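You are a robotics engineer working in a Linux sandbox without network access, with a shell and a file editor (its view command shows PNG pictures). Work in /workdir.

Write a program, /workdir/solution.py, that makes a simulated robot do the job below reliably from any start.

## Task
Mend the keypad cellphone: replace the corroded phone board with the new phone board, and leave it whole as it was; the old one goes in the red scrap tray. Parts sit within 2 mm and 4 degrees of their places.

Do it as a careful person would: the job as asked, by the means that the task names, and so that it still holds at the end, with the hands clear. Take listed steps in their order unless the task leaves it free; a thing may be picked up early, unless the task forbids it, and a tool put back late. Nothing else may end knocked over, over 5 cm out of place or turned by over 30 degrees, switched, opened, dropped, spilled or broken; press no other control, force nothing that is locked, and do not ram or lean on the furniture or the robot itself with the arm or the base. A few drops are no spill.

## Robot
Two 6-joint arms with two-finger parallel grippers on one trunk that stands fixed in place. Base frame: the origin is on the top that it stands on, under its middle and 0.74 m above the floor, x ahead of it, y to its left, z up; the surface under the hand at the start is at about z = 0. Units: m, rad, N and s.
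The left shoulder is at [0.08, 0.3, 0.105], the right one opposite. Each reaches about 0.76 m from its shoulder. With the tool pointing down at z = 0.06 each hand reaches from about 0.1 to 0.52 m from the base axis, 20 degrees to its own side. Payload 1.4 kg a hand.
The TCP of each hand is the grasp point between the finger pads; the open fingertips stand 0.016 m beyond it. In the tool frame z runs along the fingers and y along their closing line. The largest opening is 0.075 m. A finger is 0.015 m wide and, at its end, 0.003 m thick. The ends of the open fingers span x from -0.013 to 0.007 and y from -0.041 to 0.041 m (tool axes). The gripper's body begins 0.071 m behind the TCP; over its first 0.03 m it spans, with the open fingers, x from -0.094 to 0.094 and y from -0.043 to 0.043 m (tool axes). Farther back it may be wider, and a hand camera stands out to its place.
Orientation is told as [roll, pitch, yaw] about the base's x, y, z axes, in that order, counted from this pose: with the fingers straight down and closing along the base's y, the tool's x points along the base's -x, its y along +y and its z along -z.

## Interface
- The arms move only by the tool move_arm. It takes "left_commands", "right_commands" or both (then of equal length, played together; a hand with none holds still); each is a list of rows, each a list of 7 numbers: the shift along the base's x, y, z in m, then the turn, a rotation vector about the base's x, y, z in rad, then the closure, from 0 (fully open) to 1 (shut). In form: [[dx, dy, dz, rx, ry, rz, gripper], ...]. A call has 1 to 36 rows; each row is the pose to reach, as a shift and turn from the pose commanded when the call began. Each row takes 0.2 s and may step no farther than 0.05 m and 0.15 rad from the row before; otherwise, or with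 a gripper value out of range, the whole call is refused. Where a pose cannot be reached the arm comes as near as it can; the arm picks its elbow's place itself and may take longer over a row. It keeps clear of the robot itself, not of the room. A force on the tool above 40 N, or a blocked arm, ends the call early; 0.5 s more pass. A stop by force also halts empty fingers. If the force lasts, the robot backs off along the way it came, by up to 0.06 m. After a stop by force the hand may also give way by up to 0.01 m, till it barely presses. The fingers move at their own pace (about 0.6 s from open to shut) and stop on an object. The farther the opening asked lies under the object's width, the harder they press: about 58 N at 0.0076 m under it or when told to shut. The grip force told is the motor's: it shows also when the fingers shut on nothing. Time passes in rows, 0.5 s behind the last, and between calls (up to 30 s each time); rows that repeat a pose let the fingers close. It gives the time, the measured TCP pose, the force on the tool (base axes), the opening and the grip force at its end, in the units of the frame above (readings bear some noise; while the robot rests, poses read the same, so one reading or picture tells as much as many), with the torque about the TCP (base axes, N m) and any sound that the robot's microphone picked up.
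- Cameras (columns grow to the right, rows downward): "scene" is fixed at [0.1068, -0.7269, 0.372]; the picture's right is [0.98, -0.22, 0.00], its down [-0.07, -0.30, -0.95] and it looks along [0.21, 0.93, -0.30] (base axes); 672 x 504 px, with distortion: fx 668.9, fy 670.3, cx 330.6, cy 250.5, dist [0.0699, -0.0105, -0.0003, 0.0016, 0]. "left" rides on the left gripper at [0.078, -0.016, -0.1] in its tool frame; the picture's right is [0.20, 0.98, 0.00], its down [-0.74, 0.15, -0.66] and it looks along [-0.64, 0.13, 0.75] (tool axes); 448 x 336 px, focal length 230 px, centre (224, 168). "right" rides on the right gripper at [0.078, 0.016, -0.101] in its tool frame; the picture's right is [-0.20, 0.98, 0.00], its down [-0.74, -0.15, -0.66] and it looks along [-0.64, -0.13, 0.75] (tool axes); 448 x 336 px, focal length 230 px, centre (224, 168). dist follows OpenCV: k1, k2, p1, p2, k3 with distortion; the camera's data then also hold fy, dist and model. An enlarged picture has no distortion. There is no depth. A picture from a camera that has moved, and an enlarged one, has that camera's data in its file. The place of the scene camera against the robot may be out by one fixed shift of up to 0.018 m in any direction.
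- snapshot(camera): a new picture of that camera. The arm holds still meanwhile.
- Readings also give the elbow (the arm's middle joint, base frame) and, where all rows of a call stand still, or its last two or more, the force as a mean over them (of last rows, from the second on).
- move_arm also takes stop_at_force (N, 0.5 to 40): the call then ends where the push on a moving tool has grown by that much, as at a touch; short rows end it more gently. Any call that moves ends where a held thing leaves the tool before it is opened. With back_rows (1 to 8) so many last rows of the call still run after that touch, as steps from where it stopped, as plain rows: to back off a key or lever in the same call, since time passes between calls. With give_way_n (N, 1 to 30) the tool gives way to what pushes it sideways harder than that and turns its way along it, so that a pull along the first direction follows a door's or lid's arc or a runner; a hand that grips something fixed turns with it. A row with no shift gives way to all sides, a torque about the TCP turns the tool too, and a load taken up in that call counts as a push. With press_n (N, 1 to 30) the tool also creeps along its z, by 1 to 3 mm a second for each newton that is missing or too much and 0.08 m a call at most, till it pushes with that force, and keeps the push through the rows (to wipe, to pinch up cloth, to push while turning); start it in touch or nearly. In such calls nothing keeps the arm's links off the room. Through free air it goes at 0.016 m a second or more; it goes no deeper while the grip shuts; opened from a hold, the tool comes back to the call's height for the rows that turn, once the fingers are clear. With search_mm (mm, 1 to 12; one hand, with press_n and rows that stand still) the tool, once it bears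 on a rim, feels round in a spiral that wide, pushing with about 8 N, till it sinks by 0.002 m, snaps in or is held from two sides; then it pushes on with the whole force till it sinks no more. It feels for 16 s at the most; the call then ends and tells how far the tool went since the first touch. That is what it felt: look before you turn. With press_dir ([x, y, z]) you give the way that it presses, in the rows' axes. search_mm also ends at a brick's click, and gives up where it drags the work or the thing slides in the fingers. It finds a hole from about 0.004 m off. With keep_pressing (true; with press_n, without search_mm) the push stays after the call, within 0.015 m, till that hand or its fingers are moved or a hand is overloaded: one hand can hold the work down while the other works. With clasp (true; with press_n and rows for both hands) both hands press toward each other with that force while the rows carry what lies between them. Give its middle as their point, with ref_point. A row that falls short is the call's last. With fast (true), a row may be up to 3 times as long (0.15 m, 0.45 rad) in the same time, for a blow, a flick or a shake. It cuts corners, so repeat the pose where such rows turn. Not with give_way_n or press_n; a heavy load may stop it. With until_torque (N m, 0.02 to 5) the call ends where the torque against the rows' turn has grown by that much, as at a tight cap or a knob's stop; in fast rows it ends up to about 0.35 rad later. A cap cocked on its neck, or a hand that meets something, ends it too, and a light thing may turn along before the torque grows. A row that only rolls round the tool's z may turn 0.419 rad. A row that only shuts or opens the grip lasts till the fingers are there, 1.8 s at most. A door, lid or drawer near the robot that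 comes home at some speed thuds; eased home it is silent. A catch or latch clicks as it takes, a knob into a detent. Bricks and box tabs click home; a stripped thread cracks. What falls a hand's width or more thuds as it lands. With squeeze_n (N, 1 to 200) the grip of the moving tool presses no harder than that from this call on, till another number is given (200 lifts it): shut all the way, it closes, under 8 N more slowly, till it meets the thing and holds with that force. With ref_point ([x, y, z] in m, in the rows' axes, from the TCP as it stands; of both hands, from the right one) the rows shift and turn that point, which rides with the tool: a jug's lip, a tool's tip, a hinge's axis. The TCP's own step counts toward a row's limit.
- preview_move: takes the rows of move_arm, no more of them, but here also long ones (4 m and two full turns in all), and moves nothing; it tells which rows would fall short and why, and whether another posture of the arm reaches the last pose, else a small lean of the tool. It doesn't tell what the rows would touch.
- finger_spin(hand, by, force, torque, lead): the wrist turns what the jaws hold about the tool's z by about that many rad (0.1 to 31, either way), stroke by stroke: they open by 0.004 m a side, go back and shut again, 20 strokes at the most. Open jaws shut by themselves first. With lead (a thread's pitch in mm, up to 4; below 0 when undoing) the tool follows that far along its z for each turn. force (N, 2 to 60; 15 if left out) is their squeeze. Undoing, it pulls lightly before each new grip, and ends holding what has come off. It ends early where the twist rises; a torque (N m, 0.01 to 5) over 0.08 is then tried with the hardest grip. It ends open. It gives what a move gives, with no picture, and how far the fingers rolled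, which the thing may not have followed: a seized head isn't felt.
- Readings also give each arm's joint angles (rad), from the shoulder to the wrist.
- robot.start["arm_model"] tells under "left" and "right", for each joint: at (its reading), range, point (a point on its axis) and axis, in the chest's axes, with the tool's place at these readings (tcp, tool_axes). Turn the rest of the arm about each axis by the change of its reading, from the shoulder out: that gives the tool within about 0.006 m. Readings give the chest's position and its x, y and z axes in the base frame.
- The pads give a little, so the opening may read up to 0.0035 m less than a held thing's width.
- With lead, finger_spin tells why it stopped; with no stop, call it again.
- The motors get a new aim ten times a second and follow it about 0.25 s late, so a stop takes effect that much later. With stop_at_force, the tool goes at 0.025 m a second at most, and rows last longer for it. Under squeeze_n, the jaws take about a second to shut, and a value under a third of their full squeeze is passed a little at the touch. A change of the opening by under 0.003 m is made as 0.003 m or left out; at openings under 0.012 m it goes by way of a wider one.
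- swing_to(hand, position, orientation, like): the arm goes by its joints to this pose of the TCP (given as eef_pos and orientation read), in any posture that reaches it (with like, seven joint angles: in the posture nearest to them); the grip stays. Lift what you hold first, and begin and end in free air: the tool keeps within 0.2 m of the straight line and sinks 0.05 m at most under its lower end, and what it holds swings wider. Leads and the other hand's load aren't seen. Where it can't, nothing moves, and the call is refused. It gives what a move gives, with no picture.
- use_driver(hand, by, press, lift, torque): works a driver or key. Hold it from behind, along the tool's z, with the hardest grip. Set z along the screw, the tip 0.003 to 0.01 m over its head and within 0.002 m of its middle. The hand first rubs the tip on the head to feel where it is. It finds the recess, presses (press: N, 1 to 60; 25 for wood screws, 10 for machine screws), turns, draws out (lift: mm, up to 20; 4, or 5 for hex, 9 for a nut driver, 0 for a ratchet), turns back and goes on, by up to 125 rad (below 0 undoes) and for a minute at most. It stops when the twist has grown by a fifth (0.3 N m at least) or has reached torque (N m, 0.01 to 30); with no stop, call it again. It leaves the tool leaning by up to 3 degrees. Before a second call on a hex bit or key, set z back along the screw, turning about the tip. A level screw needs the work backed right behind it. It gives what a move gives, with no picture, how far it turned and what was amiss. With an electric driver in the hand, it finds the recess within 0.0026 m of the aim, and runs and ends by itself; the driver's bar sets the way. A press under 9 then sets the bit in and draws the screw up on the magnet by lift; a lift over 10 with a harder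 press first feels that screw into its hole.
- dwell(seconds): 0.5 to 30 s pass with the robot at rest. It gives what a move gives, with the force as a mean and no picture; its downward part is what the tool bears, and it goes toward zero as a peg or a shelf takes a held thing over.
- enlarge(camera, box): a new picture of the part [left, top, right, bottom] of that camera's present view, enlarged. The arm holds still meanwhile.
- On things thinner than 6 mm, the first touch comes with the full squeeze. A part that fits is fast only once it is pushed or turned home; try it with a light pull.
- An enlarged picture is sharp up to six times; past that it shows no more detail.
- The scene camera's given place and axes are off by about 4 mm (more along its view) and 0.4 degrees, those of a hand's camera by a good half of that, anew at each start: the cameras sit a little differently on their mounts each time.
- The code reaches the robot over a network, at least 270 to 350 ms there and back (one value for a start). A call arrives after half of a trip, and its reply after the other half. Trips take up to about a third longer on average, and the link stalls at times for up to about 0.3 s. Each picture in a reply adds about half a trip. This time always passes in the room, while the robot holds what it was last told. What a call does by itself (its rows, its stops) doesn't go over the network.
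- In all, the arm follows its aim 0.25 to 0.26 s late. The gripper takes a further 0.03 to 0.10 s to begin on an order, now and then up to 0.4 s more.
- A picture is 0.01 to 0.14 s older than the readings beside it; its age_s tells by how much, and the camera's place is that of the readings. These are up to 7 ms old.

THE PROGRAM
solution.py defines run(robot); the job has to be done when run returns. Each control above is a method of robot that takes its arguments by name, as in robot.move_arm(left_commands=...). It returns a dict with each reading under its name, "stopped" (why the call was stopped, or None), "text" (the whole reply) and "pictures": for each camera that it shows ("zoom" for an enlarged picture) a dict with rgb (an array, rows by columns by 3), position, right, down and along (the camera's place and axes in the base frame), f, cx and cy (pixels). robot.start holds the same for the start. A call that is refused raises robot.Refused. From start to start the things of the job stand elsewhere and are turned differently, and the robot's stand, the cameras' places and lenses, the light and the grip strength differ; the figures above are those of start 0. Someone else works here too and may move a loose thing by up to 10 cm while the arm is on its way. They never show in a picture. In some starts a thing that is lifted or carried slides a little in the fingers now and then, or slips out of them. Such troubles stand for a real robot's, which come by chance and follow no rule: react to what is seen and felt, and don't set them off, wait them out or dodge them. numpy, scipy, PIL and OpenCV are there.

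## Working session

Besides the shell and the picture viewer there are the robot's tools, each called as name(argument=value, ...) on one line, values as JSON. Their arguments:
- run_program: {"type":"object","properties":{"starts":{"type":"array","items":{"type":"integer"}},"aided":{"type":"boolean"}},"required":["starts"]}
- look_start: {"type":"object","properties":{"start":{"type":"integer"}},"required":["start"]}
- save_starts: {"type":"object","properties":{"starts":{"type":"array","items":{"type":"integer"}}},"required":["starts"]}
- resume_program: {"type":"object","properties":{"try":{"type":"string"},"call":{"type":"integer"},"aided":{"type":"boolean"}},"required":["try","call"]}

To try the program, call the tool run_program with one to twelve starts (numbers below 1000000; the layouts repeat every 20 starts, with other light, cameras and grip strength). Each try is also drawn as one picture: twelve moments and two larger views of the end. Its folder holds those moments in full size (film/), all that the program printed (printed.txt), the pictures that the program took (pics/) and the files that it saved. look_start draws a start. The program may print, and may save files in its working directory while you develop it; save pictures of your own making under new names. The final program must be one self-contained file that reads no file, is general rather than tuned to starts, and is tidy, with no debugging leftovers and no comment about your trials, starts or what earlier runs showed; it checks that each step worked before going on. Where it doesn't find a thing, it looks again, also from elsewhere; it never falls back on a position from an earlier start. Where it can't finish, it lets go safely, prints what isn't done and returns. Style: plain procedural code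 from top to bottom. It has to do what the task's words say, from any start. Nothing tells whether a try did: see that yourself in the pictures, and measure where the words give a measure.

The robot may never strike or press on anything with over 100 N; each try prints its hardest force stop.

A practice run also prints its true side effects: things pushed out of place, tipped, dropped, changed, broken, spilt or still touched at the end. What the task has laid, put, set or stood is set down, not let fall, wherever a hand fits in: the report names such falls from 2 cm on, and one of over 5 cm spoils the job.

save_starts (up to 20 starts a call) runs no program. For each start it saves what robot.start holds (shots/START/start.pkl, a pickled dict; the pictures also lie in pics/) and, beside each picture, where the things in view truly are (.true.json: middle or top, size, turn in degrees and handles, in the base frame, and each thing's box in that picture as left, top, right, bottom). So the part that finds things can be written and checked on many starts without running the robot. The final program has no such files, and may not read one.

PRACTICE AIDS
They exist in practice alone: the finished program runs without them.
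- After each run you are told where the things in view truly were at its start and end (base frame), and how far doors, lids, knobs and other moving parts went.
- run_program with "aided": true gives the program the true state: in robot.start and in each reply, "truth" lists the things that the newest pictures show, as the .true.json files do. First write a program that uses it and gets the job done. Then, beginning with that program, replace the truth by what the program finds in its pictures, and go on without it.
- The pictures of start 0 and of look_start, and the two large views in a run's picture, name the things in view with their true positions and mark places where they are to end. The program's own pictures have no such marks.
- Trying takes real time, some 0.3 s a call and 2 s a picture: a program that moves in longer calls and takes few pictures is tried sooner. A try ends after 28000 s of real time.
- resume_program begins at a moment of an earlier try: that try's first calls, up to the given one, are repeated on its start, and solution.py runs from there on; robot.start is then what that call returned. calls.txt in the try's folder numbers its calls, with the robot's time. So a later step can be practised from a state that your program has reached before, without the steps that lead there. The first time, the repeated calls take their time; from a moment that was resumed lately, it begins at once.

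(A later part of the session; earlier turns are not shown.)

View /tmp/check_0.png

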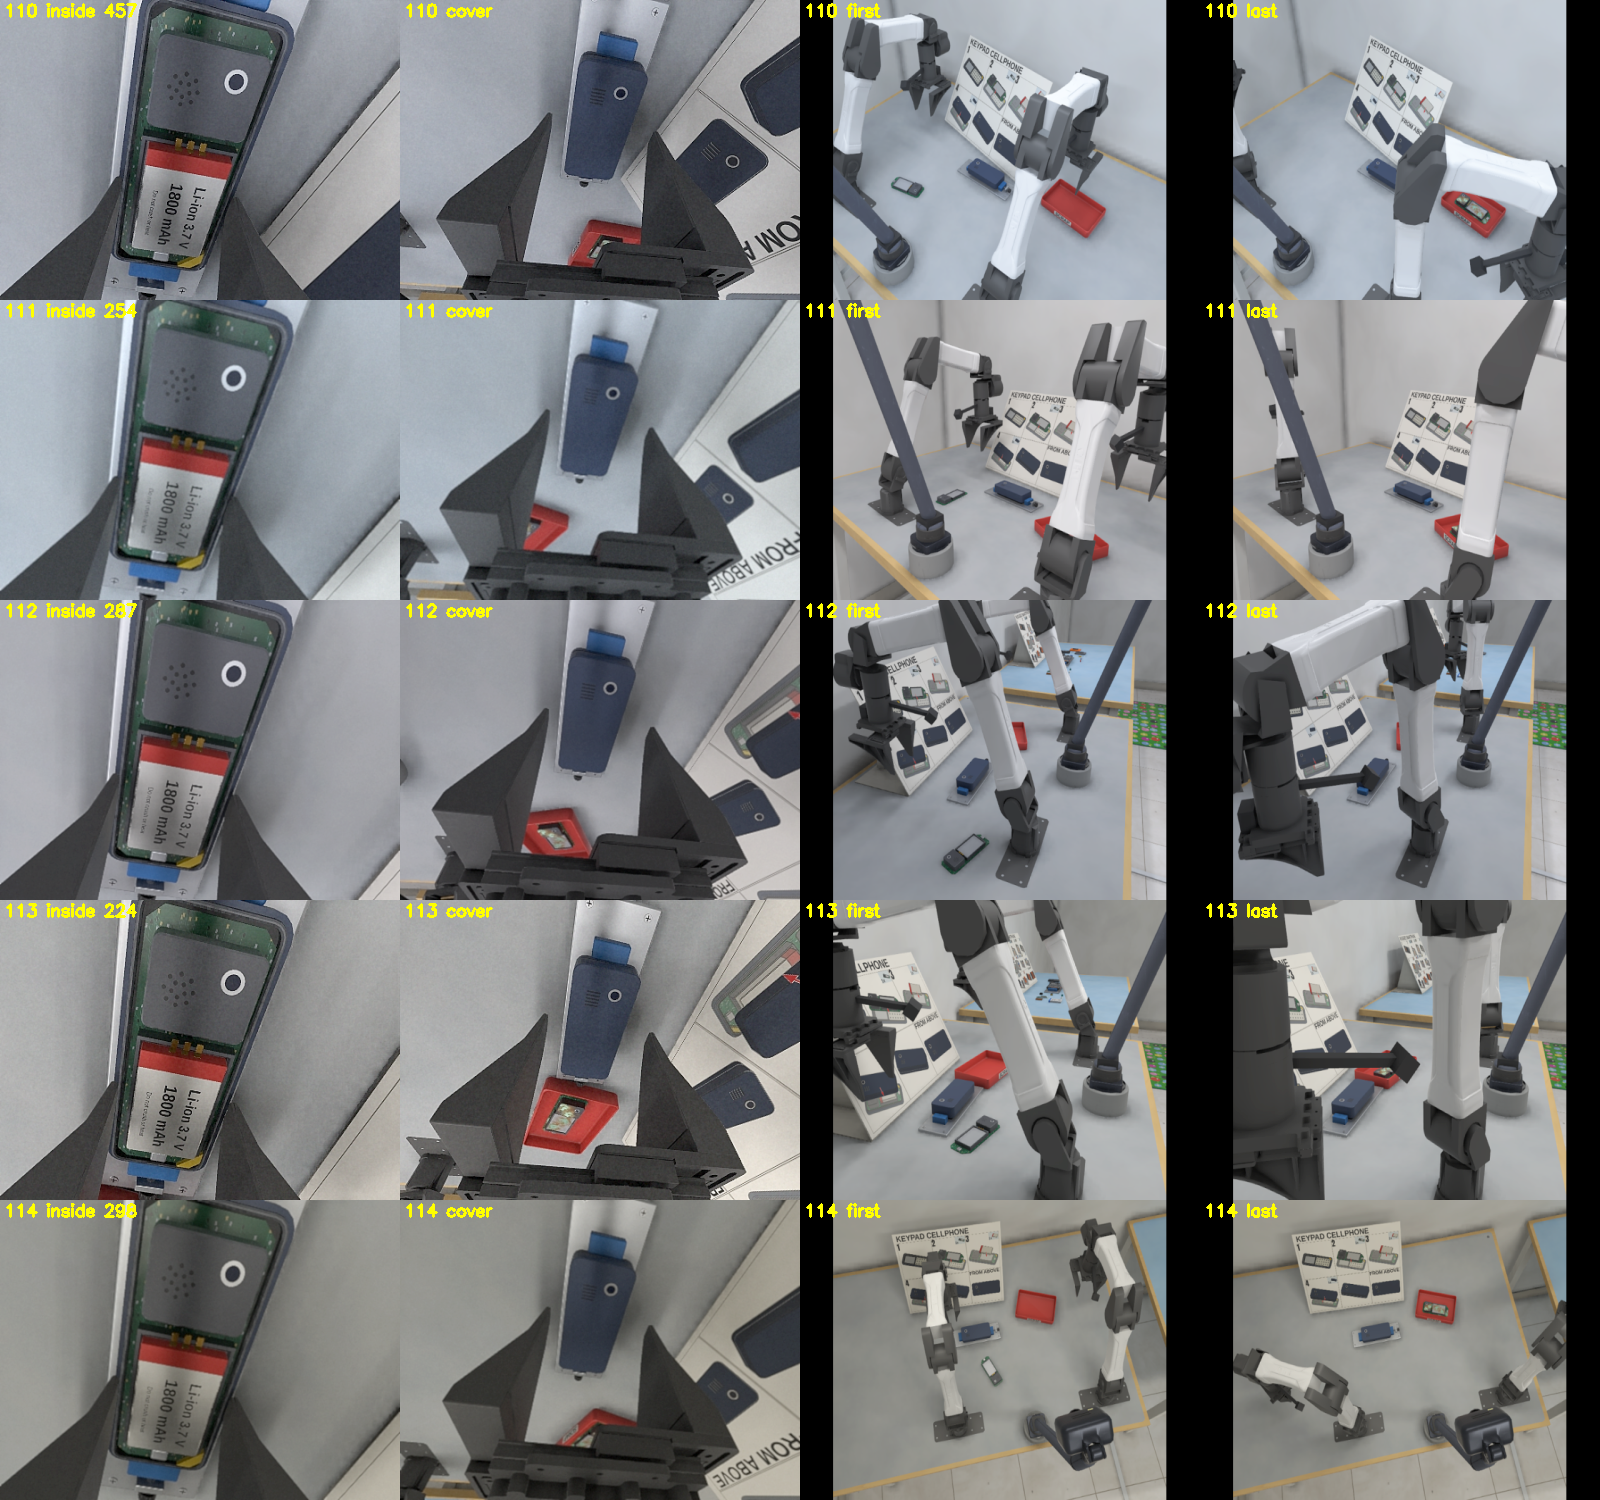

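View /tmp/check_1.png

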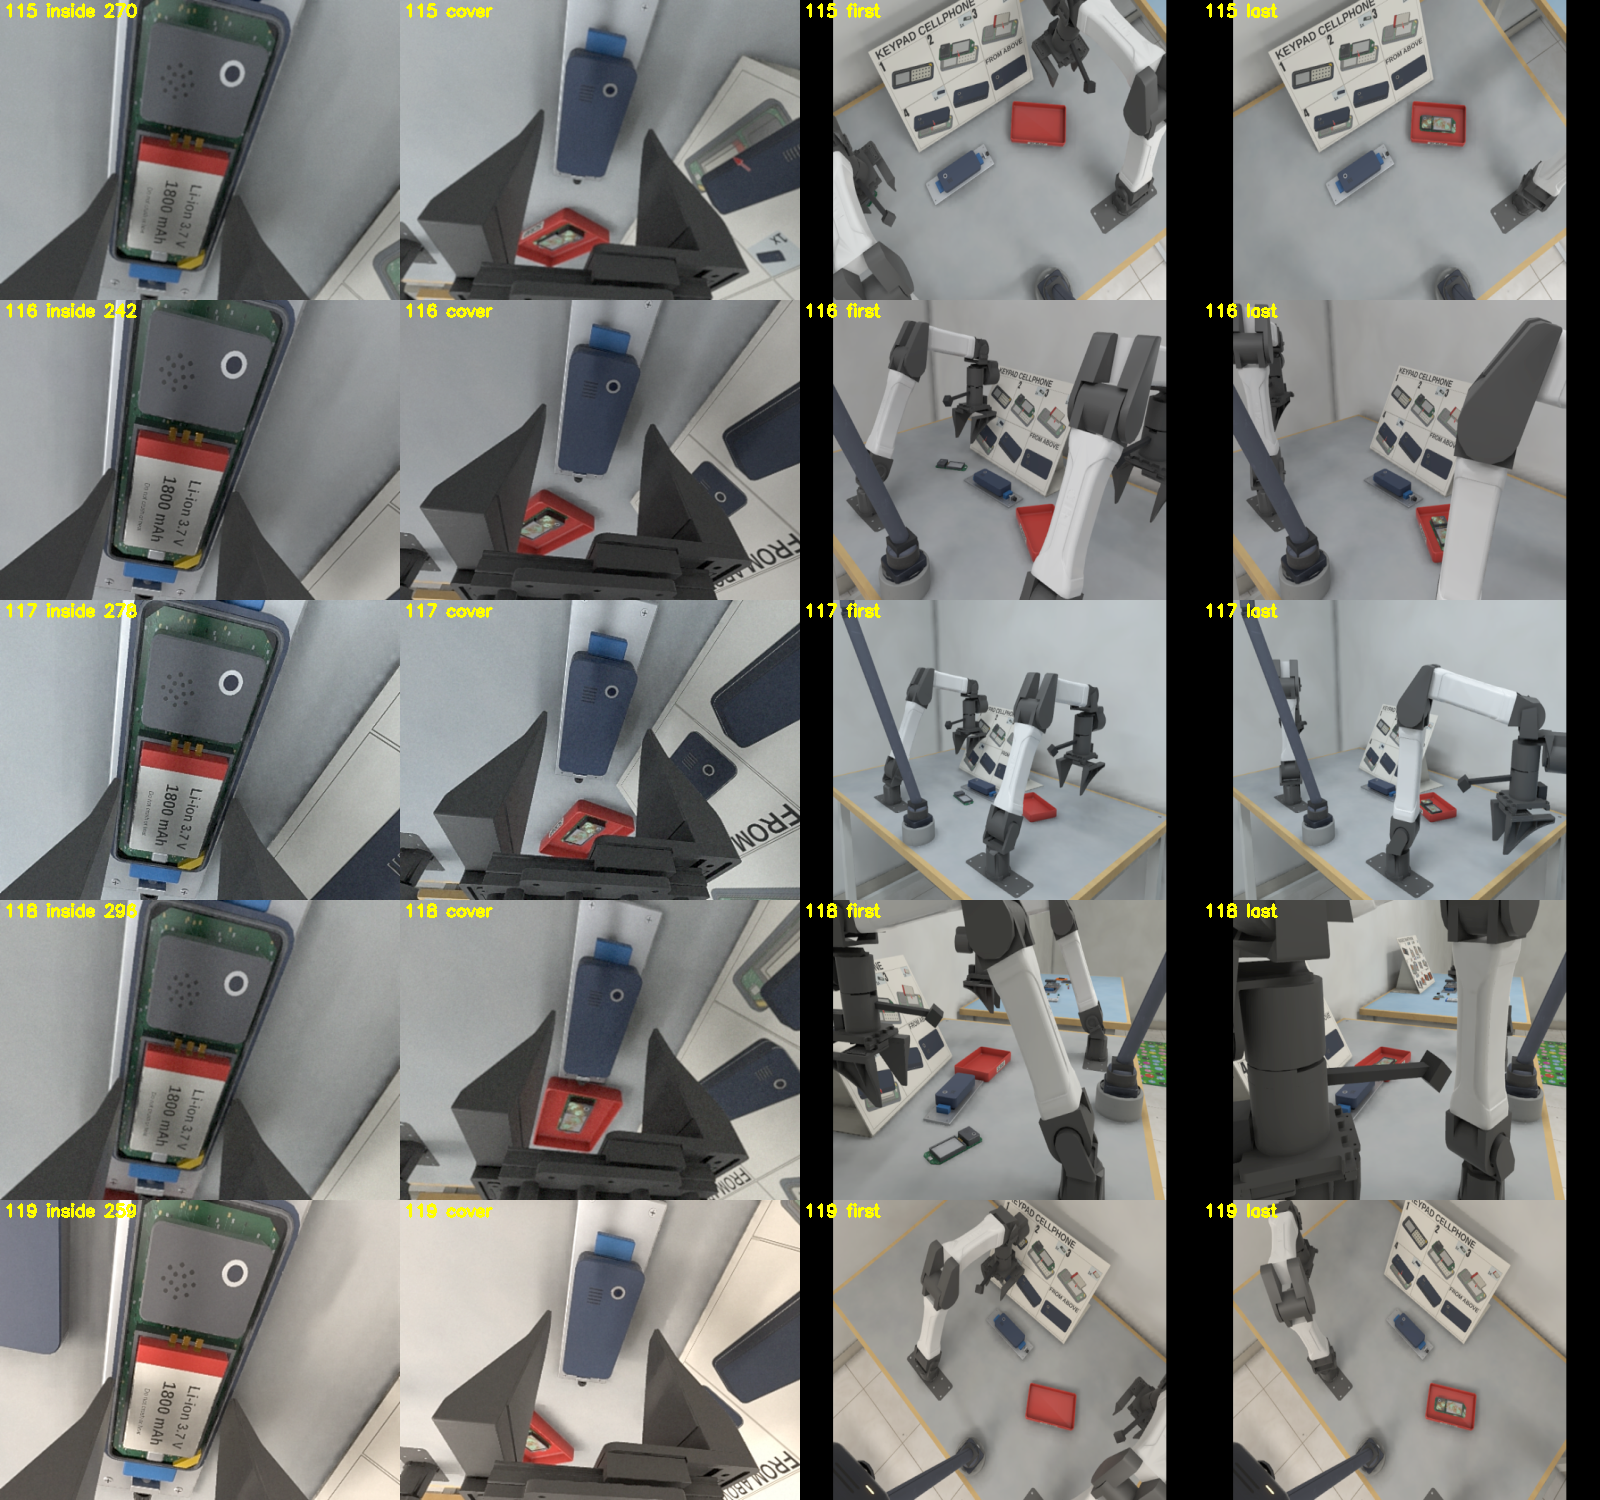

